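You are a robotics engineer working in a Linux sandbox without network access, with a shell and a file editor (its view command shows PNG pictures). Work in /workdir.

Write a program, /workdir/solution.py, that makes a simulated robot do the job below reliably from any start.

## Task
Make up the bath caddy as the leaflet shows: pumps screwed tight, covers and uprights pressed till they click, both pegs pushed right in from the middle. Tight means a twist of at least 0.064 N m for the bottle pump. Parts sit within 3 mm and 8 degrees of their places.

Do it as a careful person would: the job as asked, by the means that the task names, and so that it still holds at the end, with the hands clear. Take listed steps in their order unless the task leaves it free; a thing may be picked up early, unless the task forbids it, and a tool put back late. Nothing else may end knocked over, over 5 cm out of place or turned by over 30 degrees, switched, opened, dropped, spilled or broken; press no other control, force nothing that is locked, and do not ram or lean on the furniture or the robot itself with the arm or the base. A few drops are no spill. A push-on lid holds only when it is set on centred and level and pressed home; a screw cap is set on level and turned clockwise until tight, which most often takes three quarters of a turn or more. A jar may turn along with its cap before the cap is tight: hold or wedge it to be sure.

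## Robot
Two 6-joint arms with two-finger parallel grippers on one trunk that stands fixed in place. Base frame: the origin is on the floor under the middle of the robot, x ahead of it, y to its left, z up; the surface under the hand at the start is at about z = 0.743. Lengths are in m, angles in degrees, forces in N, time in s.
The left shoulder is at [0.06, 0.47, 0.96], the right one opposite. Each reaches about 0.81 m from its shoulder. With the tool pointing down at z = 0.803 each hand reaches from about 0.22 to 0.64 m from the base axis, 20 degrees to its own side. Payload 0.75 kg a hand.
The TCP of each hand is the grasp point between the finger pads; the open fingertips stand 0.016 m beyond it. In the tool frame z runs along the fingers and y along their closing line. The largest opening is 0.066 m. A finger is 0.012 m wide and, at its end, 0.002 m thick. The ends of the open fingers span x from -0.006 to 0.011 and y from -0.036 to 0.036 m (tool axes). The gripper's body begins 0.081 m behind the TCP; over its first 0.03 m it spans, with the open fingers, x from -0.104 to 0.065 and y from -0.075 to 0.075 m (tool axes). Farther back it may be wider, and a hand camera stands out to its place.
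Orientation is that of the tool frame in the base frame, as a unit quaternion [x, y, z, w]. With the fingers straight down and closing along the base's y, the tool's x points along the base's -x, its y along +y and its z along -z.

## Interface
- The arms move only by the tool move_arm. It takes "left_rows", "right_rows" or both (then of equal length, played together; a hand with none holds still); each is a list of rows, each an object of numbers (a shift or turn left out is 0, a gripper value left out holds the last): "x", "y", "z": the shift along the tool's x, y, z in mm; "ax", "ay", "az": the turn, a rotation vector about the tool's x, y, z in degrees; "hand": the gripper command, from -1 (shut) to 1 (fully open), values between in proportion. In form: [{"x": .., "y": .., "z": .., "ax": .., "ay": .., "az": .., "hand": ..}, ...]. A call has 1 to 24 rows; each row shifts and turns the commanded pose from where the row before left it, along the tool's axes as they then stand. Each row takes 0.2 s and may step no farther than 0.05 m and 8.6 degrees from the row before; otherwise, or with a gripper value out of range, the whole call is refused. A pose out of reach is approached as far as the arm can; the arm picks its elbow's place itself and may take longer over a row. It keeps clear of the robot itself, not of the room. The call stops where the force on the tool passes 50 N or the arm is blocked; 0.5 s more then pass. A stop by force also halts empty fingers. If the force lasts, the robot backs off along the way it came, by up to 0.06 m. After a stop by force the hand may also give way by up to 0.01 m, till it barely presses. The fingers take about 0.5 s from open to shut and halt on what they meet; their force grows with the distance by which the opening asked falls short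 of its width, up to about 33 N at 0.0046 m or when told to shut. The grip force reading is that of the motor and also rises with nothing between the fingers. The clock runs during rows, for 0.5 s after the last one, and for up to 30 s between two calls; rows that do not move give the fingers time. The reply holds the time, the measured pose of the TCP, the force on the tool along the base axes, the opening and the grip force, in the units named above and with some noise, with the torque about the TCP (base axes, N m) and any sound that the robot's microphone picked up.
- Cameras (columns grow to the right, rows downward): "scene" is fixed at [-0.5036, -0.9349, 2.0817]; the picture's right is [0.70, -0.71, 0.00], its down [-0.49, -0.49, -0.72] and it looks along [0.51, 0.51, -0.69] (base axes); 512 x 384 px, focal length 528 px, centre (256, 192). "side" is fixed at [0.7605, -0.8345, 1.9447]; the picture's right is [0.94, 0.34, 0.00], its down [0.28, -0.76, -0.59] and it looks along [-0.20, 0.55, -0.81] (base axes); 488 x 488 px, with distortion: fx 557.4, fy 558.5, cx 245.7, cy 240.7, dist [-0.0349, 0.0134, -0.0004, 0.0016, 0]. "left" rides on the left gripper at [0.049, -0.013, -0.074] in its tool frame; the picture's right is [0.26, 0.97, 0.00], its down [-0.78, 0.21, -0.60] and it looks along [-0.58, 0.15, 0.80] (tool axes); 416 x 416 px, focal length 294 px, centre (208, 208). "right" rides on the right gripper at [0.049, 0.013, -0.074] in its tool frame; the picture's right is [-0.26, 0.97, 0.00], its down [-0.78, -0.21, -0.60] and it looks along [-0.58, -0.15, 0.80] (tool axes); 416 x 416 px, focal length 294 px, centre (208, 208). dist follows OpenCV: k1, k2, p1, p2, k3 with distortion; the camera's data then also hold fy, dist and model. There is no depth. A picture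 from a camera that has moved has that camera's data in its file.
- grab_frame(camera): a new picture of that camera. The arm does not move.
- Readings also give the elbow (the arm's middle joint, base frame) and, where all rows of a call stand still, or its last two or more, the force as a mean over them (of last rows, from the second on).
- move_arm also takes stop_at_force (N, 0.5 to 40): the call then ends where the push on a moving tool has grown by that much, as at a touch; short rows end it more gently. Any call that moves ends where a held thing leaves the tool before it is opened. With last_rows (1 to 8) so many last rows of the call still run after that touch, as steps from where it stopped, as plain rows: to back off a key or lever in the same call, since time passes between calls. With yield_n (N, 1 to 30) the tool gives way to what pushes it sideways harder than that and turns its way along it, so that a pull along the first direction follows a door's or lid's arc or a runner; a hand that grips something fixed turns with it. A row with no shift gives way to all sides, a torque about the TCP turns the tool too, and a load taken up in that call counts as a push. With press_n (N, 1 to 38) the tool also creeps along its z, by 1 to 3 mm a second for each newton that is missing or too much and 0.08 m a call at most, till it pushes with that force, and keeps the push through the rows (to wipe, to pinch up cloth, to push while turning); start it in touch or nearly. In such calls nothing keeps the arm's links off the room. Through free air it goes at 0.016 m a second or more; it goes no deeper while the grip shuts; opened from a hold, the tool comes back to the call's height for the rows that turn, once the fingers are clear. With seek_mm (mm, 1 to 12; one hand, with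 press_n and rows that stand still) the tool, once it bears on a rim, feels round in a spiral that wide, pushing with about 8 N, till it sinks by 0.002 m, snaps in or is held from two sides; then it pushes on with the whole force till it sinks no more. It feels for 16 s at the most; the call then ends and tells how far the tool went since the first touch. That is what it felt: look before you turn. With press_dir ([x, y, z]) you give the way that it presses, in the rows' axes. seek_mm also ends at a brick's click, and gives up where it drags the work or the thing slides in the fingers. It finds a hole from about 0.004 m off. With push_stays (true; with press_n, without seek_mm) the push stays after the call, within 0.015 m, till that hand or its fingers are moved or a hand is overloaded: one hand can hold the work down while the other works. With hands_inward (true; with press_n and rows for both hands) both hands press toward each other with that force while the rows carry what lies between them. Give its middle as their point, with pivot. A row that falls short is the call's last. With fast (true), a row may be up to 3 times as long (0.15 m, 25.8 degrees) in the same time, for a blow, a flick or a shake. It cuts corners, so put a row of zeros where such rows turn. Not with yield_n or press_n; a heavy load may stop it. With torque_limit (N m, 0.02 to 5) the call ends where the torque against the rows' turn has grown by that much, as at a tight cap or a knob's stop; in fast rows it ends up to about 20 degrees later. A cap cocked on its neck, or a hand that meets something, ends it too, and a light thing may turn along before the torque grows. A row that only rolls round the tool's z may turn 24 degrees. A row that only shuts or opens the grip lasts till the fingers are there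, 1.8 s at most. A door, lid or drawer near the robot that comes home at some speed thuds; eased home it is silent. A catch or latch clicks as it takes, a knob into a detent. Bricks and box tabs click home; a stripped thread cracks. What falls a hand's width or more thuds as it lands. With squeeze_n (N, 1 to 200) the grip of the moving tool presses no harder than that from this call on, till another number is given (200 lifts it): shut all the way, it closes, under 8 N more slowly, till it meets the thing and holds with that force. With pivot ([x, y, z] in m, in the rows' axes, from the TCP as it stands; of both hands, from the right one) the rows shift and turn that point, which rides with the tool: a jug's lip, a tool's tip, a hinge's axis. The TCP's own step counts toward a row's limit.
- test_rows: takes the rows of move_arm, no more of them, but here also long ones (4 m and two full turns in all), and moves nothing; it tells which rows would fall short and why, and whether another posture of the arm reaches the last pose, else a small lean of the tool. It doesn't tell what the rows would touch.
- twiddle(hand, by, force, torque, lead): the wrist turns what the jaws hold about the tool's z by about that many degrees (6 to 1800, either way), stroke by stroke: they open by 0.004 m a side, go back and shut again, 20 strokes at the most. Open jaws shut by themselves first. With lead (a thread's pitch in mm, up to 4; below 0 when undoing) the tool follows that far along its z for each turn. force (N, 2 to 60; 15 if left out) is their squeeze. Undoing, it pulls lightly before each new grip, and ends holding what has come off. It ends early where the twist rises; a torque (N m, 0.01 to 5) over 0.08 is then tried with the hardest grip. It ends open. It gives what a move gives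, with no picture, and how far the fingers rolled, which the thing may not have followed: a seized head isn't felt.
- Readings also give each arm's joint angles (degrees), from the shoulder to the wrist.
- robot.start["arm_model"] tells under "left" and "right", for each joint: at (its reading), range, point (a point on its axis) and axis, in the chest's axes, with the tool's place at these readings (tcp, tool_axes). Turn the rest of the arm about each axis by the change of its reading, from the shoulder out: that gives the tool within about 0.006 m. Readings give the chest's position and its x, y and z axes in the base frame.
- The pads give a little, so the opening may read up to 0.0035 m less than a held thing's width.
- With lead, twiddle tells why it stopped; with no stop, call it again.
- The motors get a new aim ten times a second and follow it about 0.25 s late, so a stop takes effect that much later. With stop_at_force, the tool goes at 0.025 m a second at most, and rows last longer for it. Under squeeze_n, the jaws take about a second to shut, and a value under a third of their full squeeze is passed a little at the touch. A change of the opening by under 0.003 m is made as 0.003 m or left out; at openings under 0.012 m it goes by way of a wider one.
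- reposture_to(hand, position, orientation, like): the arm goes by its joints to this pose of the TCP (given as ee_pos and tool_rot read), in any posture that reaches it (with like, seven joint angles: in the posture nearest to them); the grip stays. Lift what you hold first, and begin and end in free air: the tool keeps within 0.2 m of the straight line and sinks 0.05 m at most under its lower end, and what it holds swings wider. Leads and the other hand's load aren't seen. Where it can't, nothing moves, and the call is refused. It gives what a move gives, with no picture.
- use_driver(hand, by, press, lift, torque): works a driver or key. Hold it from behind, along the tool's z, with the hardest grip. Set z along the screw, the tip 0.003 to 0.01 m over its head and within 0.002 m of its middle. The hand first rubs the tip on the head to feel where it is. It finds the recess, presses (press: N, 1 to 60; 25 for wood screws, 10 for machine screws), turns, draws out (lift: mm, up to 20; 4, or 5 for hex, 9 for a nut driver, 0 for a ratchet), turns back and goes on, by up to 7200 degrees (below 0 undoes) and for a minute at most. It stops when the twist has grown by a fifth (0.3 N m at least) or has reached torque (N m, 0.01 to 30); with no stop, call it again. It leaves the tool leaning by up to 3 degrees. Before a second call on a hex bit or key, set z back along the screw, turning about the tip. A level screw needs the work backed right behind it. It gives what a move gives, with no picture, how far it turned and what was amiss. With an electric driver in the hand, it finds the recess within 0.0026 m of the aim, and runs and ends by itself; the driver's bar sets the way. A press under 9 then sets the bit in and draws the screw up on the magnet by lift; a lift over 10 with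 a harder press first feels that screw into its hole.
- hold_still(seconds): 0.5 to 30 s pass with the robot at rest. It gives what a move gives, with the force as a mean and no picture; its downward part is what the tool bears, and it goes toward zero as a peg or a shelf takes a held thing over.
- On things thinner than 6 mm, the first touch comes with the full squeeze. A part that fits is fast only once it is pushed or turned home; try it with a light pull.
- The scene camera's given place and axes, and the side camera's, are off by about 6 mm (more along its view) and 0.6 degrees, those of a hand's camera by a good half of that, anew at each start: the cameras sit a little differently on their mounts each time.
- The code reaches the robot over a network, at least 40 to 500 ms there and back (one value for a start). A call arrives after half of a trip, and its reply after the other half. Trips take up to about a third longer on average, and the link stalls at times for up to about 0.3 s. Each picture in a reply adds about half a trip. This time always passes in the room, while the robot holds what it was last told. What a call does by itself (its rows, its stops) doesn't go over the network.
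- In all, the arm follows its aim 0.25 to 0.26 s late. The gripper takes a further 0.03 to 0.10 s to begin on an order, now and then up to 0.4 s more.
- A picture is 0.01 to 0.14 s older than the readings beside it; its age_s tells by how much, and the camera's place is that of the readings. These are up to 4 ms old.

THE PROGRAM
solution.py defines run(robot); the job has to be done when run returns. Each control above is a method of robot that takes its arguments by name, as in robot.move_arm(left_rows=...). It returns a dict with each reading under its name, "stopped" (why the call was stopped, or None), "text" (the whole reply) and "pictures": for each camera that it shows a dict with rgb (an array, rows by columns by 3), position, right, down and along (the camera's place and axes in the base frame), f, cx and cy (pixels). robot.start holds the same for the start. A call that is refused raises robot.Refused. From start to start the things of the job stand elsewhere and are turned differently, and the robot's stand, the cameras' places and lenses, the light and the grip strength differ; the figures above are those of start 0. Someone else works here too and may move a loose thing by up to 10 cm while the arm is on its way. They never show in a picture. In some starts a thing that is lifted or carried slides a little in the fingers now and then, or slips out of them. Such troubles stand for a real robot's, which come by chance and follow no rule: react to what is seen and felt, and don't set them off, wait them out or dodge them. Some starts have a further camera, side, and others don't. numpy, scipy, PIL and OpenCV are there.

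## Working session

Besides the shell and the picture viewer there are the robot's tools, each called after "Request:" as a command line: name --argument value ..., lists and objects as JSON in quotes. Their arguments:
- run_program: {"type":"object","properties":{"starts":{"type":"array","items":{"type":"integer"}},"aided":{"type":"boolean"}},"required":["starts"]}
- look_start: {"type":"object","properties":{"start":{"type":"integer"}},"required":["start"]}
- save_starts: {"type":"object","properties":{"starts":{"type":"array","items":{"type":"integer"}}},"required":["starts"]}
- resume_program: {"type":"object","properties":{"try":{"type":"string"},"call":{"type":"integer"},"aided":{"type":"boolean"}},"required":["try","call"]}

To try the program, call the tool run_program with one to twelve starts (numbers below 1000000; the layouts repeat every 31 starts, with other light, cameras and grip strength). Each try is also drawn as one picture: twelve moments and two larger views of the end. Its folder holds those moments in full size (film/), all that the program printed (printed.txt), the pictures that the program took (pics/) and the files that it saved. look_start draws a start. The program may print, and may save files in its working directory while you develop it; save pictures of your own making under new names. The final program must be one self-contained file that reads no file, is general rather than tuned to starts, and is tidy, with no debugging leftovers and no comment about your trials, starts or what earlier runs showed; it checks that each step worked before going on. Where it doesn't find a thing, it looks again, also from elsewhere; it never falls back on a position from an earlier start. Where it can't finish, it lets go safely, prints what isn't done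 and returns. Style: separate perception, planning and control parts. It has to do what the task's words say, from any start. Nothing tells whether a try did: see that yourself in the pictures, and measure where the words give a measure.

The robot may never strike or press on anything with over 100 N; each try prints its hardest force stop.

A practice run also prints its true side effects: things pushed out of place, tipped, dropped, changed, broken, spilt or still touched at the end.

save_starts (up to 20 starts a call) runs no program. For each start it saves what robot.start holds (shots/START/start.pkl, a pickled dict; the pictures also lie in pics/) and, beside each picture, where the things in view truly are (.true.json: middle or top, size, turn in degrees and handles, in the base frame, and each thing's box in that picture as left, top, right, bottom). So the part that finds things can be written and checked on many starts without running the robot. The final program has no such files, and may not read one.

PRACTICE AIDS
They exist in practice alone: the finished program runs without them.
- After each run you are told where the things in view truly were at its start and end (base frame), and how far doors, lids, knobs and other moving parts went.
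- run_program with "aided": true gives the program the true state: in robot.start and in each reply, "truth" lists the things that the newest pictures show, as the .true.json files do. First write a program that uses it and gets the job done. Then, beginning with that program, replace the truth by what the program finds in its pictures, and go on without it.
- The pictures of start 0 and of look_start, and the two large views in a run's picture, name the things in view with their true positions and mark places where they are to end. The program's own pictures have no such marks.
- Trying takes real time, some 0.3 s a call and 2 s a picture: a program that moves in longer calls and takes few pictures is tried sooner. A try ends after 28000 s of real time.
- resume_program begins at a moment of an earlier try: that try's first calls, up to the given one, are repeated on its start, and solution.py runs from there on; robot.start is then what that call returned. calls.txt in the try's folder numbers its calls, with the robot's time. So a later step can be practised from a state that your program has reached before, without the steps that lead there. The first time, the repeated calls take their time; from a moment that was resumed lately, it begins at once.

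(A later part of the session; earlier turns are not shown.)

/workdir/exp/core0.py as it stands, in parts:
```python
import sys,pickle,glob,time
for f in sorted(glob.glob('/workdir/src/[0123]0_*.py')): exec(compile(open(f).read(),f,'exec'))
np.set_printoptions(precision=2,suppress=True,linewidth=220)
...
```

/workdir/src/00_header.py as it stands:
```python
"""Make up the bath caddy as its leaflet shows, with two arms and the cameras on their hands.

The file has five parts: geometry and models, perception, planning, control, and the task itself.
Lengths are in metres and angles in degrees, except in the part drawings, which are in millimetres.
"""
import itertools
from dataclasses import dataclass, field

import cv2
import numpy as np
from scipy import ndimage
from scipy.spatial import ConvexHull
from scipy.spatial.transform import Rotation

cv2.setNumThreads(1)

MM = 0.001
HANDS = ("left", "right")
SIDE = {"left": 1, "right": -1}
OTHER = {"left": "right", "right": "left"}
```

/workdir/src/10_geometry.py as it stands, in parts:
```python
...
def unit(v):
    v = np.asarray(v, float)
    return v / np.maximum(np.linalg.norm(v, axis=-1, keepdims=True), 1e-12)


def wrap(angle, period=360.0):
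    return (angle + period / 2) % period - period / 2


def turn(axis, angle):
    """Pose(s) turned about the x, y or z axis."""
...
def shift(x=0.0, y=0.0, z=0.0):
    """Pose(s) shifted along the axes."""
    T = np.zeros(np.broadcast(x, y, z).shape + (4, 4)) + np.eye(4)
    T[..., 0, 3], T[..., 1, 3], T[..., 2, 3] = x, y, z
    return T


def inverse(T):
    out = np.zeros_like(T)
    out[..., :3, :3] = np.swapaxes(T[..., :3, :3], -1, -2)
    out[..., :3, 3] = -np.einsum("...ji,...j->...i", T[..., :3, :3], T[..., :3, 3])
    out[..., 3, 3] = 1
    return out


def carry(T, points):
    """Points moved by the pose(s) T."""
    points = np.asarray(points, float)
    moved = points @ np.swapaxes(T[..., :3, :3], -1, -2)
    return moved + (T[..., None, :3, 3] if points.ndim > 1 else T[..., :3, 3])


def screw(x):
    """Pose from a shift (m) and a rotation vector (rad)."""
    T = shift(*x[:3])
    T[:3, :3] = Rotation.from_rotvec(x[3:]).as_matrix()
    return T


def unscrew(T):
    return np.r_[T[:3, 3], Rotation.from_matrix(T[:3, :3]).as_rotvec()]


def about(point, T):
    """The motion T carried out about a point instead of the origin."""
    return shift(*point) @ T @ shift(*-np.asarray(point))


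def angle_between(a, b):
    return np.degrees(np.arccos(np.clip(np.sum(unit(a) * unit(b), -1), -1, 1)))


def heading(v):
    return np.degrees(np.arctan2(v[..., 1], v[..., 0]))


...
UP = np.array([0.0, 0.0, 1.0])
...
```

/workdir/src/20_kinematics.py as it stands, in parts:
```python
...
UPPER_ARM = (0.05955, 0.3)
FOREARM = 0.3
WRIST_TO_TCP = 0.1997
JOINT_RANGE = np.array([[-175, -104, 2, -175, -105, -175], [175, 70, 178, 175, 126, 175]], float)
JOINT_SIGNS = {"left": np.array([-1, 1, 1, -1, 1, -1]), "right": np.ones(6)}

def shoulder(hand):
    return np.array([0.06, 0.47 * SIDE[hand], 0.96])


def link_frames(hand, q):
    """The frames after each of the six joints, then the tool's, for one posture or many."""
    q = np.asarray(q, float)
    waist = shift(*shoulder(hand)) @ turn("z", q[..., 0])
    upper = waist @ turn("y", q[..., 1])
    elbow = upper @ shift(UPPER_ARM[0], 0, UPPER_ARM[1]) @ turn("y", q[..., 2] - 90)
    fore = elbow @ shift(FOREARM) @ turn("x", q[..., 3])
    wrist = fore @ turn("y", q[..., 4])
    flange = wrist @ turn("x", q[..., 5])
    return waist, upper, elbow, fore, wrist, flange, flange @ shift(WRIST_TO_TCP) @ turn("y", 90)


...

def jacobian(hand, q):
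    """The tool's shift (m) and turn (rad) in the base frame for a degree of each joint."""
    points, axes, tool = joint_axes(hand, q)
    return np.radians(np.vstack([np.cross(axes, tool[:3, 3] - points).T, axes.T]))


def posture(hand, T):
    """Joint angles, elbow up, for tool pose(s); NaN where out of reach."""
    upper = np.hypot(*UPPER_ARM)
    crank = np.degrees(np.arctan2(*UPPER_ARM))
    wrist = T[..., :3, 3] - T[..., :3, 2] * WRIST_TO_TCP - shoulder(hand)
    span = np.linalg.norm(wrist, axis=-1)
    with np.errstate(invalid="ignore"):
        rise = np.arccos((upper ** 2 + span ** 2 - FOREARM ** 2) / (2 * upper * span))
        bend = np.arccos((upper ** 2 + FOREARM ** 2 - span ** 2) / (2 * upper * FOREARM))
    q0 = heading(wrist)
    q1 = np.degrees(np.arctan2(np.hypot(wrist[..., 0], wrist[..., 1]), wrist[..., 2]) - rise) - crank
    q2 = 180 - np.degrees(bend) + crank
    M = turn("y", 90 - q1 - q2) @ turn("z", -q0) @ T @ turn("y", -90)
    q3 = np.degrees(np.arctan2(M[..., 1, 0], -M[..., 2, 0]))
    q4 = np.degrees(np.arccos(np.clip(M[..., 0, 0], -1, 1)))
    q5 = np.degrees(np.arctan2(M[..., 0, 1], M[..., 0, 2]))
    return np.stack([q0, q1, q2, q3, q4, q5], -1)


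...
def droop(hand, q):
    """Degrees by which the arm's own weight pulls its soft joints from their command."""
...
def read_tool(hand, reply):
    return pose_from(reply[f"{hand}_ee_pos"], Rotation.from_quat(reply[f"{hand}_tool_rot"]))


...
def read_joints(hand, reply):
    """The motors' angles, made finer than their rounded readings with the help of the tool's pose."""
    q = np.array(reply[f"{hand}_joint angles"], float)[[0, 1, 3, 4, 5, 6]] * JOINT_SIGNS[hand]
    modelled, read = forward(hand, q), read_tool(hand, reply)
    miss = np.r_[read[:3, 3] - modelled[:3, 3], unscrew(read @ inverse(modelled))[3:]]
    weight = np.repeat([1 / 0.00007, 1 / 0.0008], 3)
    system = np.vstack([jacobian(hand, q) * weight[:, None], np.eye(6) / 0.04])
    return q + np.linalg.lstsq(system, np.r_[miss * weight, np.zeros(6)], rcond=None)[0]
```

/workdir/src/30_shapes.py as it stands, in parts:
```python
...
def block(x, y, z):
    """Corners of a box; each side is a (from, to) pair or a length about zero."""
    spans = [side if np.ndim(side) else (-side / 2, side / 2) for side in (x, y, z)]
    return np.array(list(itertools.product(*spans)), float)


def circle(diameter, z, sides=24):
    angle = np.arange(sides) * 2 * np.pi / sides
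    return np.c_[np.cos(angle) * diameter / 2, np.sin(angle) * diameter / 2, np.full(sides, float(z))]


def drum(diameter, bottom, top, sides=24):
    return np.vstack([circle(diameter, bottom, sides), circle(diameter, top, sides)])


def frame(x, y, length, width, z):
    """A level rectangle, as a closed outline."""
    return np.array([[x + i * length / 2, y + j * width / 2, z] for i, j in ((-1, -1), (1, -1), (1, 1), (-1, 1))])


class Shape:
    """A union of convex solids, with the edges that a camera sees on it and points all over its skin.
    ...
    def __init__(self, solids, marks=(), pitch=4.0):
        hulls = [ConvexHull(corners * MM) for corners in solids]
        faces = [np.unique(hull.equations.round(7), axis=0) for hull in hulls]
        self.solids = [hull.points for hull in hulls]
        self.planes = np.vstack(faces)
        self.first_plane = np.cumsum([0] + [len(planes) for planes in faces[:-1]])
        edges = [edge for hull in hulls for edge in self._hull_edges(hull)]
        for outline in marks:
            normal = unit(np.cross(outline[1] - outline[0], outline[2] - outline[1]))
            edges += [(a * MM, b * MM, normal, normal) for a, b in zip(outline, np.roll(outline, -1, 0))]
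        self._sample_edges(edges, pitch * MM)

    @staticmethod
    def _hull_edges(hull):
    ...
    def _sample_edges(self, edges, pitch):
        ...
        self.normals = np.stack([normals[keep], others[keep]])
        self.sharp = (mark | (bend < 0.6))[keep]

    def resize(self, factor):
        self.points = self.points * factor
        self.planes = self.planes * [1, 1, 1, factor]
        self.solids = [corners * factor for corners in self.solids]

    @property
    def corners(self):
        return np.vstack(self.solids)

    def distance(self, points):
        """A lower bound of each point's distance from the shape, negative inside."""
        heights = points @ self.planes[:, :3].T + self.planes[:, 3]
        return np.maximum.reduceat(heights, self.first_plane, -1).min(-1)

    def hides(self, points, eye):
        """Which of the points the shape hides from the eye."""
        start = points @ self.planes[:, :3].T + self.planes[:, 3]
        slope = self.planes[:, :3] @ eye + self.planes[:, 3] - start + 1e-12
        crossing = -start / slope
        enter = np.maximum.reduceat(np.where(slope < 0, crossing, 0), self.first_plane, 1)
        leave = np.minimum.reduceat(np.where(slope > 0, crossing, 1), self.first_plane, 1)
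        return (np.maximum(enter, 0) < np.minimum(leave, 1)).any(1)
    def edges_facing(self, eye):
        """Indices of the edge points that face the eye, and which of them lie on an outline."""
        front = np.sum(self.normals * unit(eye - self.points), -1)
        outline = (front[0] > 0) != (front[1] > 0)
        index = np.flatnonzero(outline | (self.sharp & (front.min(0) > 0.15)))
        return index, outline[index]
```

View /workdir/tmp/m.png

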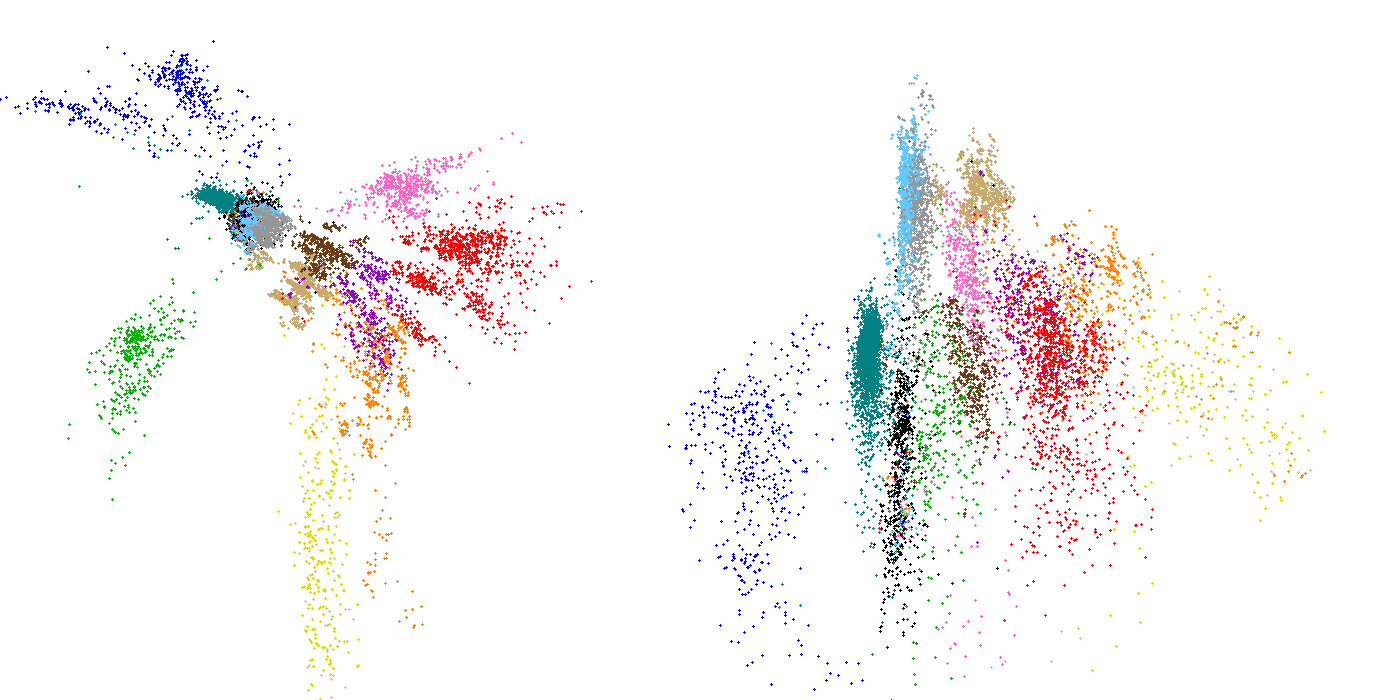

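```bash
cd /workdir && mkdir -p old && cp src/20_kinematics.py src/30_shapes.py src/10_geometry.py src/00_header.py old/ && sed -i "s#/workdir/src/\[0123\]0_#/workdir/old/[0123]0_#" exp/core0.py && python3 - <<'EOF'
s=open('/workdir/src/20_kinematics.py').read()
a=s.index('def link_frames'); b=s.index('def jacobian')
s=s[:a]+'''def link_frames(hand, q, errors=(np.eye(4),) * 6):
    """The frames in which the six joints turn, then the tool's, for one posture or many."""
    q = np.asarray(q, float)
    T, frames = shift(*shoulder(hand)), []
    for i, axis in enumerate(JOINT_AXES):
        frames.append(T @ (LINKS[i] @ errors[i]))
        T = frames[-1] @ turn(axis, q[..., i])
    return frames + [T @ LINKS[6]]


def forward(hand, q):
    return link_frames(hand, q)[-1]


def joint_axes(hand, q):
    """A point on each joint's axis, the axes' directions, and the tool's pose."""
    frames = link_frames(hand, q)
    points = np.array([frame[:3, 3] for frame in frames[:6]])
    axes = np.array([frame[:3, "xyz".index(axis)] for frame, axis in zip(frames, JOINT_AXES)])
    return points, axes, frames[6]


'''+s[b:]
s=s.replace('''JOINT_RANGE = np.array([[-175, -104, 2, -175, -105, -175], [175, 70, 178, 175, 126, 175]], float)
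''','''JOINT_AXES = "zyyxyx"
LINKS = (shift(), shift(), shift(UPPER_ARM[0], 0, UPPER_ARM[1]) @ turn("y", -90), shift(FOREARM), shift(), shift(),
         shift(WRIST_TO_TCP) @ turn("y", 90))
''')
s+='''

class Calibration:
    """How an arm and its camera truly lie, given the motors' readings.

    The errors are a small screw before each joint and one at the camera, then each joint's flex under weight.
    """

    def __init__(self, hand, given_mount):
        self.hand, self.given_mount = hand, given_mount
        spread = np.tile([0.5 * MM] * 3 + [0.07] * 3, (7, 1))
        spread[0] = [2 * MM] * 3 + [0.2] * 3
        spread[6] = [3 * MM, 3 * MM, 6 * MM, 0.3, 0.3, 0.3]
        for i, (axis, offset) in enumerate(zip(JOINT_AXES, (1.2, 0.7, 0.7, 3, 3, 3))):
            spread[i, 3 + "xyz".index(axis)] = offset
        spread[:, 3:] = np.radians(spread[:, 3:])
        self.spread = np.r_[spread.ravel(), np.full(6, 0.4)]
        self.errors = np.zeros(len(self.spread))
        self.correct(0.0)

    def correct(self, step):
        self.errors += step
        screws = [screw(x) for x in self.errors[:42].reshape(7, 6)]
        self.links, self.mount = screws[:6], self.given_mount @ screws[6]

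    def frames(self, motors):
        return link_frames(self.hand, motors + self.errors[42:] * droop(self.hand, motors), self.links)

    def tool(self, motors):
        return self.frames(motors)[-1]

    def motors_for(self, q):
        """The motor angles that truly put the tool where the ideal arm has it in posture q."""
        motors = q.copy()
        for _ in range(3):
            motors += joint_step(self.hand, q, self.tool(motors), forward(self.hand, q))
        return motors

    def sensitivity(self, motors, points, pulls):
        """Change of measured edge positions with each error; pulls are their gradients in space."""
        frames = self.frames(motors)
        frames[-1] = frames[-1] @ self.mount
        columns = [np.c_[pulls @ F[:3, :3], np.cross(points - F[:3, 3], pulls) @ F[:3, :3]] for F in frames]
        joints = np.stack([columns[i][:, 3 + "xyz".index(axis)] for i, axis in enumerate(JOINT_AXES)], 1)
        return -np.hstack(columns + [joints * np.radians(droop(self.hand, motors))])
'''
s=s.replace('''def posture(''','''def pose_gap(A, B):
    """The shift and the turn, in the base frame, that take pose A to pose B."""
    return np.r_[B[:3, 3] - A[:3, 3], unscrew(B @ inverse(A))[3:]]


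def joint_step(hand, q, A, B):
    """The small change of posture q that moves the tool from A to B."""
    return np.linalg.lstsq(jacobian(hand, q), pose_gap(A, B), rcond=1e-3)[0]


def posture(''')
s=s.replace('''    modelled, read = forward(hand, q), read_tool(hand, reply)
    miss = np.r_[read[:3, 3] - modelled[:3, 3], unscrew(read @ inverse(modelled))[3:]]
''','''    miss = pose_gap(forward(hand, q), read_tool(hand, reply))
''')
open('/workdir/src/20_kinematics.py','w').write(s)
s=open('/workdir/src/30_shapes.py').read()
s=s.replace('def frame(','def rim(')
s=s.replace('''    def distance(self''','''    @property
    def middle(self):
        return (self.corners.min(0) + self.corners.max(0)) / 2

    @property
    def radius(self):
        return np.linalg.norm(self.corners - self.middle, axis=1).max()

    def distance(self''')
s=s.replace('''        self._sample_edges(edges, pitch * MM)
''','''        self._sample_edges(edges, pitch * MM)
        self.resize(1.0)
''')
a=s.index('\n    @property\n    def corners'); b=s.index('    def distance(self')
s=s[:a]+'''        self.corners = np.vstack(self.solids)
        self.middle = (self.corners.min(0) + self.corners.max(0)) / 2
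        self.radius = np.linalg.norm(self.corners - self.middle, axis=1).max()

'''+s[b:]
open('/workdir/src/30_shapes.py','w').write(s)
EOF
cat > src/35_parts.py <<'EOF'
# ======================================================================================================
# The kit, drawn in millimetres at its nominal size; each part's z points up as it sits in the caddy
# ======================================================================================================

@dataclass(eq=False)
class Rest:
    """A way in which a thing can lie or stand."""
    attitude: np.ndarray = field(default_factory=shift)
    period: float = 360     # it looks the same again after this turn about the vertical; 0 if it is round
    lift: float = 0         # height of its lowest point over the table
    hidden: float = 0       # height up to which a rack may hide it
    firm: bool = True       # whether a flat face fixes its height and tilt


@dataclass(eq=False)
class Kind:
    """A sort of thing: how it looks and how it can lie."""
    name: str
    shape: Shape
    colours: tuple
    period: float
    rests: tuple


@dataclass(eq=False)
class Thing:
    kind: Kind
    pose: np.ndarray
    rest: Rest = None

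    @property
    def shape(self):
        return self.kind.shape

    @property
    def middle(self):
        return carry(self.pose, self.shape.middle)


def base_kind():
    rims = [rim(0, 0, 49.8, 9.5, 26)]
    for s in (-1, 1):
        rims += [rim(108 * s, 0, 13, 27, 26), rim(0, 38 * s, 51.8, 29.7, 26)]
        rims += [rim(62 * s, 38 * t, 43.8, 43.8, 26) for t in (-1, 1)]
    return Kind("base", Shape([block(256.3, 140.3, (0, 28))], rims, 6), ("wood",), 180, (Rest(period=180),))


def pump_rack_kind():
    holes = [rim(65.2 * i, 0, 9.5, 9.5, 66) for i in (-1.5, -0.5, 0.5, 1.5)]
    shape = Shape([block(250.5, 36.2, (0, 66))], holes, 6)
    return Kind("pump rack", shape, ("wood", "brown", "orange"), 180, (Rest(period=180),))


def token_rack_kind():
    slots = [rim(-85, 0, 14.5, 28.4, 25.5), rim(-20, 0, 14.5, 28.4, 25.5), rim(65, 0, 52, 12.4, 25.5)]
    return Kind("token rack", Shape([block(230.3, 52.2, (0, 25.7))], slots, 6), ("wood", "orange"), 360, (Rest(),))


def leaflet_kind():
    wedge = np.vstack([block((0, 200), 440, (0, 8)), block((135, 145), 440, (320, 325))])
    return Kind("leaflet", Shape([wedge], pitch=10), ("white",), 360, (Rest(),))


def token_kind():
    shape = Shape([np.vstack([block(48, 8, (0, 58)), block(2, 8, (58, 69.7))])], pitch=3)
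    rests = (Rest(period=180, lift=4, hidden=28, firm=False), Rest(turn("x", 90)))
    return Kind("token", shape, ("orange", "brown", "red"), 180, rests)


def soap_kind(colour):
    rests = (Rest(period=180), Rest(turn("x", 90), 180), Rest(turn("y", 90), 180))
    return Kind(f"{colour} soap", Shape([block(49.8, 28, (0, 59.4))]), (colour,), 180, rests)


def bottle_kind(colour):
    shape = Shape([block(41, 41, (0, 65.7)), drum(31.5, 65.7, 73.7), drum(18.4, 73.7, 87.8)], [circle(12.2, 87.8)])
    return Kind(f"{colour} bottle", shape, (colour,), 90, (Rest(period=90), Rest(turn("x", 90))))


def pump_kind():
    shape = Shape([drum(4.2, 0, 59), drum(26.4, 59, 76.2), drum(8.2, 76.2, 83), drum(16, 83, 97.2)], pitch=3)
    rests = (Rest(period=0, lift=6.5, hidden=66, firm=False), Rest(turn("y", 91), firm=False),
             Rest(turn("y", 104), firm=False))
    return Kind("pump", shape, ("white",), 0, rests)


def cover_kind():
    return Kind("cover", Shape([drum(38.6, 0, 50.4)]), ("white",), 0, (Rest(period=0), Rest(turn("y", 90), 180)))


def upright_kind():
    hole = [np.c_[np.full(4, 5.8 * s), rim(0, 163.6, 9.5, 9.3, 0)[::s, :2]] for s in (-1, 1)]
    shape = Shape([block(11.7, 26.1, (0, 22)), block(15.8, 34.2, (22, 147)), block(11.6, 24.2, (147, 176.5))], hole, 3)
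    rests = (Rest(turn("y", 90)), Rest(period=180, hidden=28, firm=False), Rest(turn("x", 90)))
    return Kind("upright", shape, ("wood",), 180, rests)


def handle_kind():
    slots = [rim(108 * s, 0, 13.4, 25.2, 11.8) for s in (-1, 1)]
    return Kind("handle", Shape([block(260, 38, (0, 11.8))], slots, 5), ("brown",), 180, (Rest(period=180),))


def peg_kind():
    shank = np.vstack([block((0, 18.3), 8.1, (0, 8)), block((18.3, 24.9), 4.1, (0, 4))])
    shape = Shape([block((-21.8, 0), 13.9, (0, 16.2)), shank], pitch=2)
    return Kind("peg", shape, ("red",), 360, (Rest(), Rest(turn("x", 90)), Rest(turn("x", -90)), Rest(turn("x", 180))))


KINDS = {kind.name: kind for kind in (
    base_kind(), leaflet_kind(), pump_rack_kind(), token_rack_kind(), handle_kind(),
    *map(bottle_kind, ("yellow", "green", "pink", "blue")), *map(soap_kind, ("black", "orange")),
    token_kind(), upright_kind(), peg_kind(), pump_kind(), cover_kind())}
COUNT = {"upright": 2, "peg": 2, "pump": 4, "cover": 4}


def finger_solids(opening):
    """The two fingers in the tool frame (mm), for an opening in metres."""
    sections = [block(x, y, (z, z)) for x, y, z in (
        ((-1.5, 8.5), (0, 1.2), 16.6), ((-17, 16.5), (3.5, 19.5), -24), ((-26, 29), (5.5, 26), -44),
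        ((-29, 29), (5.5, 26), -56), ((-22, 22), (5.5, 26), -73))]
    pieces = [np.vstack(pair) + [0, opening / MM / 2, 0] for pair in zip(sections, sections[1:])]
    return [piece * [1, s, 1] for piece in pieces for s in (-1, 1)]
EOF
cat > src/40_views.py <<'EOF'
# ======================================================================================================
# Perception: pictures, and fitting models to their edges
# ======================================================================================================

# Tints against the mat: log red over green, log blue over green, and log brightness.
TINTS = {
    "mat": [(0, 0, 0), (0, 0, -0.5), (-0.05, 0.02, -1.0)],
    "white": [(0.17, -0.12, 0.7), (0.13, -0.08, 0.3)],
    "black": [(0.14, -0.08, -0.35), (0.14, -0.08, -0.9)],
    "wood": [(0.3, -0.4, 0.7), (0.36, -0.62, 0.4), (0.36, -0.55, 0.0)],
    "brown": [(0.39, -0.25, -0.1), (0.35, -0.3, -0.7)],
    "orange": [(0.6, -0.85, 0.2), (0.58, -0.5, 0.2), (0.65, -1.15, 0.0)],
    "red": [(0.85, -0.25, -0.1), (0.95, -0.5, -0.3)],
    "yellow": [(0.35, -1.15, 0.1), (0.4, -1.8, -0.2)],
    "green": [(-0.25, -0.65, -0.3)],
    "pink": [(0.66, 0.06, 0.2)],
    "blue": [(-0.08, 0.42, -0.45), (-0.4, 0.42, -0.7)],
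}
LABELS = ["unseen", *TINTS]
TINT_WEIGHT = np.float32([1.0, 0.8, 0.25])


def log_colour(rgb):
    return np.log(rgb.astype(np.float32) + 12) @ np.float32([[1, -1, 0], [0, -1, 1], [1 / 3] * 3]).T


def sample(image, pixels, method=cv2.INTER_LINEAR):
    """The image's values at an array of (column, row) places."""
    flat = pixels.reshape(len(pixels), -1, 2).astype(np.float32)
    return cv2.remap(image, flat, None, method).reshape(pixels.shape[:-1] + image.shape[2:])


class View:
    """One picture of a hand's camera, with the camera's place."""

    def __init__(self, picture, hand, motors, opening):
        self.image = cv2.GaussianBlur(np.asarray(picture["rgb"], np.uint8), (0, 0), 0.6)
        self.focal, self.centre = picture["f"], np.array([picture["cx"], picture["cy"]]) - 0.5
        self.hand, self.motors, self.opening = hand, motors, opening
        self.labels = None

    def locate(self, calibration):
        """Place the camera by its arm's calibration, and note how far each pixel is from the fingers."""
        free = np.zeros(self.image.shape[:2], np.uint8)
        free[1:-1, 1:-1] = 1
        self.place(calibration.mount)
        for corners in finger_solids(self.opening):
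            cv2.fillConvexPoly(free, cv2.convexHull(self.project(corners * MM).round().astype(np.int32)), 0)
        self.room = np.clip(cv2.distanceTransform(free, cv2.DIST_L2, 3) - 3, 0, 255).astype(np.uint8)
        return self.place(calibration.tool(self.motors) @ calibration.mount)

    def place(self, camera):
        self.camera, self.to_camera, self.eye = camera, inverse(camera), camera[:3, 3]
        return self

    def project(self, points):
        local = carry(self.to_camera, points)
        return local[..., :2] / np.maximum(local[..., 2:], 0.004) * self.focal + self.centre

    def room_at(self, points):
        return sample(self.room, self.project(points), cv2.INTER_NEAREST)

    def label(self, mat):
        """Name each pixel's colour, given the mat's colour in this camera."""
        tint = log_colour(self.image) - np.float32(mat)
        on_mat = (np.abs(tint[..., :2]).max(-1) < 0.04) & (self.room > 0)
        if on_mat.mean() > 0.05:
            tint[..., 2] -= np.clip(np.percentile(tint[on_mat, 2], 60), -0.35, 0.35)
        centres = np.float32([tint for tints in TINTS.values() for tint in tints]) * TINT_WEIGHT
        owners = np.uint8([LABELS.index(name) for name, tints in TINTS.items() for _ in tints])
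        nearness = (tint * TINT_WEIGHT).reshape(-1, 3) @ centres.T - 0.5 * np.sum(centres ** 2, 1)
        self.labels = owners[nearness.argmax(1)].reshape(self.room.shape) * (self.room > 0)
        return self


def mat_colour(views, table):
    """The colour of the bluish mat in one camera's pictures of the table."""
    ground = np.array([(x, y, table) for x in np.arange(0.35, 0.75, 0.02) for y in np.arange(-0.5, 0.5, 0.02)])
    colours = np.vstack([log_colour(sample(view.image, view.project(ground)))[view.room_at(ground) > 0]
                         for view in views])
    blueness = colours[:, 1] - colours[:, 0]
    return np.median(colours[np.abs(blueness - np.percentile(blueness, 70)) < 0.08], 0)


def unhidden(points, eye, things):
    """Which of the points can be seen from the eye past the things."""
    seen = np.ones(len(points), bool)
    if not len(points):
        return seen
    points = points + unit(eye - points) * 3.5 * MM
    middle = points.mean(0)
    spread = np.linalg.norm(points - middle, axis=1).max()
    for thing in things:
        offset, sight = thing.middle - middle, unit(eye - middle)
        if np.linalg.norm(offset - sight * max(offset @ sight, 0)) < spread + thing.shape.radius:
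            to_thing = inverse(thing.pose)
            seen[seen] = ~thing.shape.hides(carry(to_thing, points[seen]), carry(to_thing, eye))
    return seen


class Edges:
    """The edges that a view shows within some pixels of where a thing's model puts them."""

    def __init__(self, view, thing, others, reach):
        self.view, self.thing = view, thing
        index, outline = thing.shape.edges_facing(carry(inverse(thing.pose), view.eye))
        points = carry(thing.pose, thing.shape.points[index])
        seen = view.room_at(points) > min(reach, 3)
        seen[seen] = unhidden(points[seen], view.eye, [thing] + [other for other in others if other is not thing])
        self.index, self.outline = index[seen], outline[seen]
        self.count = len(self.index)
        if self.count:
            self._search(points[seen], reach)

    def _search(self, points, reach):
        pixels = self.view.project(points)
        tangents = self.thing.shape.tangents[self.index] @ self.thing.pose[:3, :3].T
        along = unit(self.view.project(points + tangents * MM) - pixels)
        self.across = along[:, ::-1] * [1, -1]
        steps = np.arange(-reach - 1, reach + 1.01, 0.5)
        line = pixels[:, None] + self.across[:, None] * steps[:, None]
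        before, on, after = (sample(self.view.image, line + along[:, None] * k).astype(np.float32) for k in (-1, 0, 1))
        profile = (before + on + after) / 3
        slope = np.linalg.norm(profile[:, 2:] - profile[:, :-2], axis=2)
        skew = np.linalg.norm(after - before, axis=2)[:, 2:-2] / 2
        left, centre, right = slope[:, :-2], slope[:, 1:-1], slope[:, 2:]
        peaks = centre * ((centre >= left) & (centre >= right) & (centre > 1.5 * skew))
        best = np.arange(self.count), (peaks / (1 + (steps[2:-2] / reach) ** 2)).argmax(1)
        fine = 0.25 * (left - right)[best] / np.minimum((left - 2 * centre + right)[best], -1e-6)
        self.pixels = pixels + self.across * (steps[2:-2][best[1]] + np.clip(fine, -0.3, 0.3))[:, None]
        self.weight = np.clip((peaks[best] - 3) / 7, 0, 1)

    def linearised(self):
        """The model's points, the gradients of their pixel positions across the edges, and the misses."""
        view = self.view
        points = carry(self.thing.pose, self.thing.shape.points[self.index])
        local = carry(view.to_camera, points)
        pixels = local[:, :2] / local[:, 2:] * view.focal
        pulls = np.c_[self.across * view.focal, -np.sum(self.across * pixels, 1)] / local[:, 2:]
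        return points, pulls @ view.camera[:3, :3].T, np.sum((self.pixels - view.centre - pixels) * self.across, 1)

    def hits(self):
        """For each point, how surely the picture has an edge within a pixel or half a millimetre of it."""
        _, pulls, miss = self.linearised()
        return self.weight * (np.abs(miss) < np.maximum(1.0, 0.6 * MM * np.linalg.norm(pulls, axis=1)))


def find_edges(views, things, others, reach):
    found = (Edges(view, thing, others, reach) for view in views for thing in things)
    return [edges for edges in found if edges.count > 3]


def edge_support(found):
    """The share of the modelled edges that the pictures bear out; outlines count most."""
    if not found:
        return 0.0
    importance = np.concatenate([np.where(edges.outline, 1.0, 0.4) for edges in found])
    return float(np.concatenate([edges.hits() for edges in found]) @ importance / (importance.sum() + 5))


def robust_step(system, miss, weight, tolerance, spread, so_far):
    """One Gauss-Newton step that discounts outliers; spread is the prior's, so_far the way already gone."""
    step = np.zeros(system.shape[1])
    for slack in (3, 1.5, 1, 1):
        trust = weight / (1 + ((miss - system @ step) / (tolerance * slack)) ** 2)
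        normal = system.T @ (system * trust[:, None]) + np.diag(spread ** -2.0)
        step = np.linalg.solve(normal, system.T @ (trust * miss) - so_far / spread ** 2)
    return step


def leeway(across=10.0, up=0.001, tilt=0.001, spin=15.0):
    """Prior spread of a pose: millimetres across and up, degrees of tilt and of spin."""
    return np.r_[np.array([across, across, up]) * MM, np.radians([tilt, tilt, spin])]


def fit_things(things, views, others, spread, reaches=(5, 3, 2), pivot=None):
    """Move the things, as one body, onto the edges in the views; returns the edges' support."""
    pivot = things[0].middle if pivot is None else pivot
    so_far, found = np.zeros(6), []
    for reach in reaches:
        found = find_edges(views, things, [*things, *others], reach)
        if not found:
            break
        points, pulls, miss = map(np.concatenate, zip(*(edges.linearised() for edges in found)))
        weight = np.concatenate([edges.weight for edges in found])
        step = robust_step(np.c_[pulls, np.cross(points - pivot, pulls)], miss, weight, reach / 4, spread, so_far)
        so_far += step
        for thing in things:
            thing.pose = about(pivot, screw(step)) @ thing.pose
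    return edge_support(found)


def best_views(thing, views, count):
    """The views that show most of a thing, from close by and from different sides."""
    points = carry(thing.pose, thing.shape.points[::max(1, len(thing.shape.points) // 30)])
    sights = np.array([view.eye for view in views]) - thing.middle
    merit = np.array([np.mean(view.room_at(points) > 1) for view in views]) / np.linalg.norm(sights, axis=1)
    chosen = []
    while len(chosen) < count and merit.max() > 0:
        chosen.append(merit.argmax())
        merit *= np.clip(angle_between(sights, sights[chosen[-1]]) / 25, 0.3, 1)
        merit[chosen[-1]] = 0
    return [views[i] for i in chosen]
EOF
cat > src/42_calibrate.py <<'EOF'
# ======================================================================================================
# Perception: calibrating the arms on the kit itself
# ======================================================================================================

def flatten(view, image, corner, size, cell, height, method=cv2.INTER_LINEAR):
    """An image as it lies on a level plane: rows run along y and columns along x from the corner."""
    lens = np.array([[view.focal, 0, view.centre[0]], [0, view.focal, view.centre[1]], [0, 0, 1]])
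    plane = np.array([[cell, 0, corner[0]], [0, cell, corner[1]], [0, 0, height], [0, 0, 1]])
    mapping = lens @ view.to_camera[:3] @ plane
    flat = cv2.warpPerspective(image, mapping, size, flags=method | cv2.WARP_INVERSE_MAP)
    flat[np.add.outer(np.arange(size[1]) * mapping[2, 1], np.arange(size[0]) * mapping[2, 0]) < -mapping[2, 2]] = 0
    return flat


@functools.cache
def base_patterns():
    """The base from above, light with dark pockets on a dark ground, in 4 mm cells at every turn."""
    drawing = np.zeros((340, 340), np.float32)
    patches = [(0, 0, 286, 170, -1), (0, 0, 256, 140, 1), (0, 0, 50, 9, -1)]
    for s in (-1, 1):
        patches += [(108 * s, 0, 13, 27, -1), (0, 38 * s, 52, 30, -1), (62 * s, 38, 44, 44, -1),
                    (62 * s, -38, 44, 44, -1)]
    for *outline, shade in patches:
        cv2.fillPoly(drawing, [np.int32(rim(*outline, 0)[:, :2] + 170)], shade)
    patterns = {}
    for yaw in range(0, 180, 6):
        turned = cv2.warpAffine(drawing, cv2.getRotationMatrix2D((170, 170), -yaw, 1), drawing.shape)
        patterns[yaw] = cv2.resize(turned, (85, 85), interpolation=cv2.INTER_AREA) * 16 / np.abs(drawing).sum()
    return patterns


def sight_base(view, table):
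    """The base as a single, uncalibrated view has it, with the support of its edges."""
    red = view.image[..., 0].astype(np.float32)
    dark, light = np.percentile(red[view.room > 10], [15, 95])
    shades = np.clip((red - 0.4 * dark - 0.6 * light) / 35, -1, 1).astype(np.float32) * (view.room > 10)
    best, pose = 0.25, None
    for height in table + np.array([0.005, 0.03, 0.055]):
        flat = flatten(view, shades, (0.1, -0.42), (190, 210), 4 * MM, height)
        for yaw, pattern in base_patterns().items():
            _, score, _, (i, j) = cv2.minMaxLoc(cv2.matchTemplate(flat, pattern, cv2.TM_CCORR))
            if score > best:
                best = score
                pose = shift(0.1 + (i + 42) * 4 * MM, -0.42 + (j + 42) * 4 * MM, height - 28 * MM) @ turn("z", yaw)
    if pose is None:
        return 0.0, None
    base = Thing(KINDS["base"], pose, KINDS["base"].rests[0])
    return fit_things([base], [view], [], leeway(20, 20, 8, 15), (10, 8, 6, 4, 3, 2)), base


def adjust(world, found, tolerance):
    """One step of fitting both arms' errors, the table's height, the kit's size and the things' places."""
    things = list({id(edges.thing): edges.thing for edges in found}.values())
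    calibrations = [world.calibration[hand] for hand in HANDS]
    width = len(calibrations[0].errors)
    rows, misses, weights = [], [], []
    for edges in found:
        keep = slice(None, None, max(1, edges.count // 60))
        points, pulls, miss = (values[keep] for values in edges.linearised())
        row = np.zeros((len(miss), 2 * width + 2 + 3 * len(things)))
        arm, place = HANDS.index(edges.view.hand), 2 * width + 2 + 3 * things.index(edges.thing)
        lever = points - edges.thing.pose[:3, 3]
        row[:, arm * width:(arm + 1) * width] = calibrations[arm].sensitivity(edges.view.motors, points, pulls)
        row[:, 2 * width:2 * width + 2] = np.c_[pulls[:, 2], np.sum(lever * pulls, 1)]
        row[:, place:place + 3] = np.c_[pulls[:, :2], np.cross(lever, pulls)[:, 2]]
        rows.append(row)
        misses.append(miss)
        weights.append(edges.weight[keep])
    free = np.zeros(2 + 3 * len(things))
    step = robust_step(np.vstack(rows), np.concatenate(misses), np.concatenate(weights), tolerance,
                       np.concatenate([c.spread for c in calibrations] + [free + 0.1]),
                       np.concatenate([c.errors for c in calibrations] + [free]))
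    left, right, (rise, growth), moves = np.split(step, [width, 2 * width, 2 * width + 2])
    calibrations[0].correct(left)
    calibrations[1].correct(right)
    for thing, (x, y, spin) in zip(things, moves.reshape(-1, 3)):
        thing.pose = shift(x, y) @ about(thing.pose[:3, 3], turn("z", np.degrees(spin))) @ thing.pose
    world.rescale(rise, 1 + growth)
    for view in {id(edges.view): edges.view for edges in found}.values():
        calibration = world.calibration[view.hand]
        view.place(calibration.tool(view.motors) @ calibration.mount)


def calibrate_on_base(world, views):
    """Bring both arms' views of the base into agreement; False if too few of them show it."""
    sightings = [(view, base) for view in views for support, base in [sight_base(view, world.table)] if support > 0.6]
    if min(sum(view.hand == hand for view, _ in sightings) for hand in HANDS) < 5:
        return False
    first = sightings[0][1]
    world.base = Thing(first.kind, shift(*first.pose[:2, 3], world.table) @ turn("z", heading(first.pose[:, 0])),
                       first.rest)
    world.things = [world.base]
    found = []
    for view, base in sightings:
        if base.pose[:, 0] @ world.base.pose[:, 0] < 0:
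            base.pose = base.pose @ turn("z", 180)
        found.append(Edges(view, base, [], 2))
        found[-1].thing = world.base
    for tolerance in (50, 10, 3, 1, 0.6):
        adjust(world, found, tolerance)
    return True


def refine_calibration(world, views):
    """Fit the arms' errors to everything known that lies flat on the table."""
    things = [thing for thing in world.things if thing.rest.firm and thing.kind.name != "leaflet"]
    for reach in (3, 2):
        for view in views:
            view.locate(world.calibration[view.hand])
        adjust(world, find_edges(views, things, world.things, reach), reach / 4)
    for view in views:
        view.locate(world.calibration[view.hand])
EOF
cat > src/44_detect.py <<'EOF'
# ======================================================================================================
# Perception: finding things
# ======================================================================================================

WORK_AREA = np.array([[0.18, -0.72], [0.92, 0.72]])
CELL = 2.5 * MM
LEVELS = np.array([5, 12, 21, 33, 46, 58, 74, 92])


class ColourGrid:
    """For cells on levels over the table, how many views show each colour there."""

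    def __init__(self, views, table, area=WORK_AREA):
        self.views, self.table, self.corner = views, table, area[0]
        self.size = tuple(int(n) for n in (area[1] - area[0]) / CELL)
        self._counts = {}

    def counts(self, height):
        if height not in self._counts:
            counts = np.zeros((len(LABELS), self.size[0] * self.size[1]), np.uint8)
            for view in self.views:
                flat = flatten(view, view.labels, self.corner, self.size, CELL, self.table + height, cv2.INTER_NEAREST)
                cells = np.flatnonzero(flat)
                counts[flat.flat[cells], cells] += 1
            self._counts[height] = counts.reshape(len(LABELS), *self.size[::-1])
        return self._counts[height]

    def share(self, colours, height):
        counts = self.counts(height)
        matching = counts[[LABELS.index(colour) for colour in colours]].sum(0, dtype=np.float32)
        return matching / (counts.sum(0, dtype=np.float32) + 0.3)

    def filled(self, colours, height):
        """How likely each cell lies inside something of these colours: no view sees the mat through it."""
        return self.share(colours, height) * np.clip(1 - 2.5 * self.share(["mat"], height), 0, 1)


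def resting_pose(kind, rest, scale):
    """The pose of a thing that rests with its middle over the origin."""
    corners = carry(rest.attitude, kind.shape.corners)
    return shift(*-corners.mean(0)[:2], rest.lift * MM * scale - corners[:, 2].min()) @ rest.attitude


@functools.cache
def stencil(kind, rest, scale):
    """Points inside and just around a resting thing on a few levels, with weights that sum to zero."""
    to_thing = inverse(resting_pose(kind, rest, scale))
    rng = np.random.default_rng(0)
    corners = carry(inverse(to_thing), kind.shape.corners)
    spots = rng.uniform(corners.min(0)[:2] - 0.012, corners.max(0)[:2] + 0.012, (4000, 2))
    heights = [h * MM * scale for h in LEVELS if h > rest.hidden and h * MM * scale < corners[:, 2].max()]
    gaps = np.array([kind.shape.distance(carry(to_thing, np.c_[spots, np.full(len(spots), h)])) for h in heights])
    beside = np.minimum.accumulate(gaps[::-1])[::-1]
    used = np.unique(np.linspace(0, len(heights) - 1, 3).round().astype(int))
    rows = []
    for sign, zone in ((1, gaps[used] < 0), (-1, (beside[used] > 0.002) & (beside[used] < 0.01))):
        level, spot = rng.permutation(np.argwhere(zone))[:90].T
        rows.append(np.c_[spots[spot], level, np.full(len(spot), sign / len(spot))])
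    return [heights[i] for i in used], np.vstack(rows)


def propose(grid, kind, rest, scale, floor, taken, count):
    """The likeliest places of a thing that rests in a given way, by its colours in the grid."""
    heights, points = stencil(kind, rest, scale)
    filled = np.array([grid.filled(kind.colours, floor + height) for height in heights])
    for layer, height in zip(filled, heights):
        j, i = np.nonzero(layer > 0.1)
        cells = np.c_[np.c_[i, j] * CELL + grid.corner, np.full(len(i), grid.table + floor + height)]
        layer[j, i] *= distance_to(taken, cells, 0.002) > 0.001
    stride = 2 if kind.shape.radius > 0.08 else 1
    seeds = np.argwhere(cv2.blur(filled.max(0), (5, 5))[::stride, ::stride] > 0.25) * stride
    if not len(seeds):
        return []
    pad = int(np.linalg.norm(points[:, :2], axis=1).max() / CELL) + 2
    filled = np.pad(filled, ((0, 0), (pad, pad), (pad, pad)))
    strides = np.array(filled.strides) // filled.itemsize
    yaws = np.linspace(0, rest.period, max(1, round(rest.period * pad / 200)), endpoint=False)
    scores = np.zeros((len(yaws), len(seeds)), np.float32)
    for row, yaw in zip(scores, yaws):
        spots = (points[:, :2] @ turn("z", yaw)[:2, :2].T / CELL).round()
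        offsets = np.c_[points[:, 2], spots[:, ::-1] + pad].astype(int) @ strides
        row[:] = filled.ravel()[(seeds @ strides[1:])[:, None] + offsets] @ points[:, 3].astype(np.float32)
    proposals = []
    while len(proposals) < count and scores.max() > 0.12:
        y, s = np.unravel_index(scores.argmax(), scores.shape)
        place = shift(*seeds[s, ::-1] * CELL + grid.corner, grid.table + floor) @ turn("z", yaws[y])
        proposals.append((scores[y, s], Thing(kind, place @ resting_pose(kind, rest, scale), rest)))
        alike = np.abs(wrap(yaws - yaws[y], rest.period or 360)) < 32
        scores[np.ix_(alike, np.linalg.norm(seeds - seeds[s], axis=1) * CELL < 0.016)] = 0
    return proposals


def distance_to(things, points, limit):
    """Each point's distance from the nearest of the things, or the limit if that is less."""
    flat = points.reshape(-1, 3)
    gaps = np.full(len(flat), float(limit))
    for thing in things:
        corners = carry(thing.pose, thing.shape.corners)
        near = np.arange(len(flat))
        for axis in (2, 1, 0):
            values = flat[near, axis]
            near = near[(values > corners[:, axis].min() - limit) & (values < corners[:, axis].max() + limit)]
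        if len(near):
            gaps[near] = np.minimum(gaps[near], thing.shape.distance(carry(inverse(thing.pose), flat[near])))
    return gaps.reshape(points.shape[:-1])


def colour_support(thing, views, others):
    """The shares of a thing's pictured body that show its own colours, and that show the mat."""
    core = carry(thing.pose, thing.shape.core)
    labels = np.concatenate([sample(view.labels, view.project(core), cv2.INTER_NEAREST)
                             * unhidden(core, view.eye, others) for view in views])
    shares = np.bincount(labels, minlength=len(LABELS)) / max(np.count_nonzero(labels), 1)
    return sum(shares[LABELS.index(colour)] for colour in thing.kind.colours), shares[LABELS.index("mat")]


def confirm(thing, views, others, reaches=(5, 3, 2)):
    """Fit a thing to the views, and score from 0 to 1 how well they bear it out."""
    views = best_views(thing, views, 7)
    if not views:
        return 0.0
    edges = fit_things([thing], views, others, leeway() if thing.rest.firm else leeway(10, 4, 6), reaches)
    own, mat = colour_support(thing, views, others)
    return edges * min(1.0, 0.3 + own / 0.6) * max(0.0, 1 - mat)


def overlaps(thing, others):
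    return np.mean(distance_to(others, carry(thing.pose, thing.shape.core), 0.0) < -MM) > 0.3


def detect(world, grid, kind, count, others, floors=(0.0,)):
    """Up to count things of a kind in the grid's views, the surest first, apart from the others."""
    proposals = [proposal for floor in floors for rest in kind.rests
                 for proposal in propose(grid, kind, rest, world.scale, floor, others, 3 + 3 * count)]
    proposals.sort(key=lambda proposal: -proposal[0])
    scored = [(confirm(thing, grid.views, others), thing) for _, thing in proposals[:4 + 6 * count]]
    found = []
    for score, thing in sorted(scored, key=lambda pair: -pair[0]):
        rivals = found + [other for other in others if "rack" not in other.kind.name and other is not world.base]
        if score > 0.35 and len(found) < count and not overlaps(thing, rivals):
            found.append(thing)
            thing.score = score #DEV
    world.runner_up = max([s for s, t in scored if not overlaps(t, found)], default=0) #DEV
    return found
EOF
python3 - <<'EOF'
s=open('/workdir/src/00_header.py').read().replace('import itertools','import functools\nimport itertools'); open('/workdir/src/00_header.py','w').write(s)
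s=open('/workdir/src/30_shapes.py').read()
s=s.replace('''        self.resize(1.0)
''','''        corners = np.vstack(self.solids)
        scatter = np.random.default_rng(0).uniform(corners.min(0), corners.max(0), (1000, 3))
        self.core = scatter[self.distance(scatter) < -MM][:80]
        self.resize(1.0)
''').replace("self.points = self.points * factor","self.points, self.core = self.points * factor, self.core * factor")
open('/workdir/src/30_shapes.py','w').write(s)
EOF
cat > exp/dev.py <<'EOF'
import sys,pickle,glob,time,os
for f in sorted(glob.glob('/workdir/src/[0-4]*.py')): exec(compile(open(f).read(),f,'exec'))
np.set_printoptions(precision=2,suppress=True,linewidth=220)
class World0:
    def __init__(s,mounts):
        s.calibration={h:Calibration(h,mounts[h]) for h in HANDS}; s.table=.743; s.scale=1.; s.things=[]
    def rescale(s,rise,f):
        s.table+=rise; s.scale*=f
        for k in KINDS.values():
            if k.name!='leaflet': k.shape.resize(f)
        for t in s.things: t.pose=shift(z=rise)@t.pose
def load(run):
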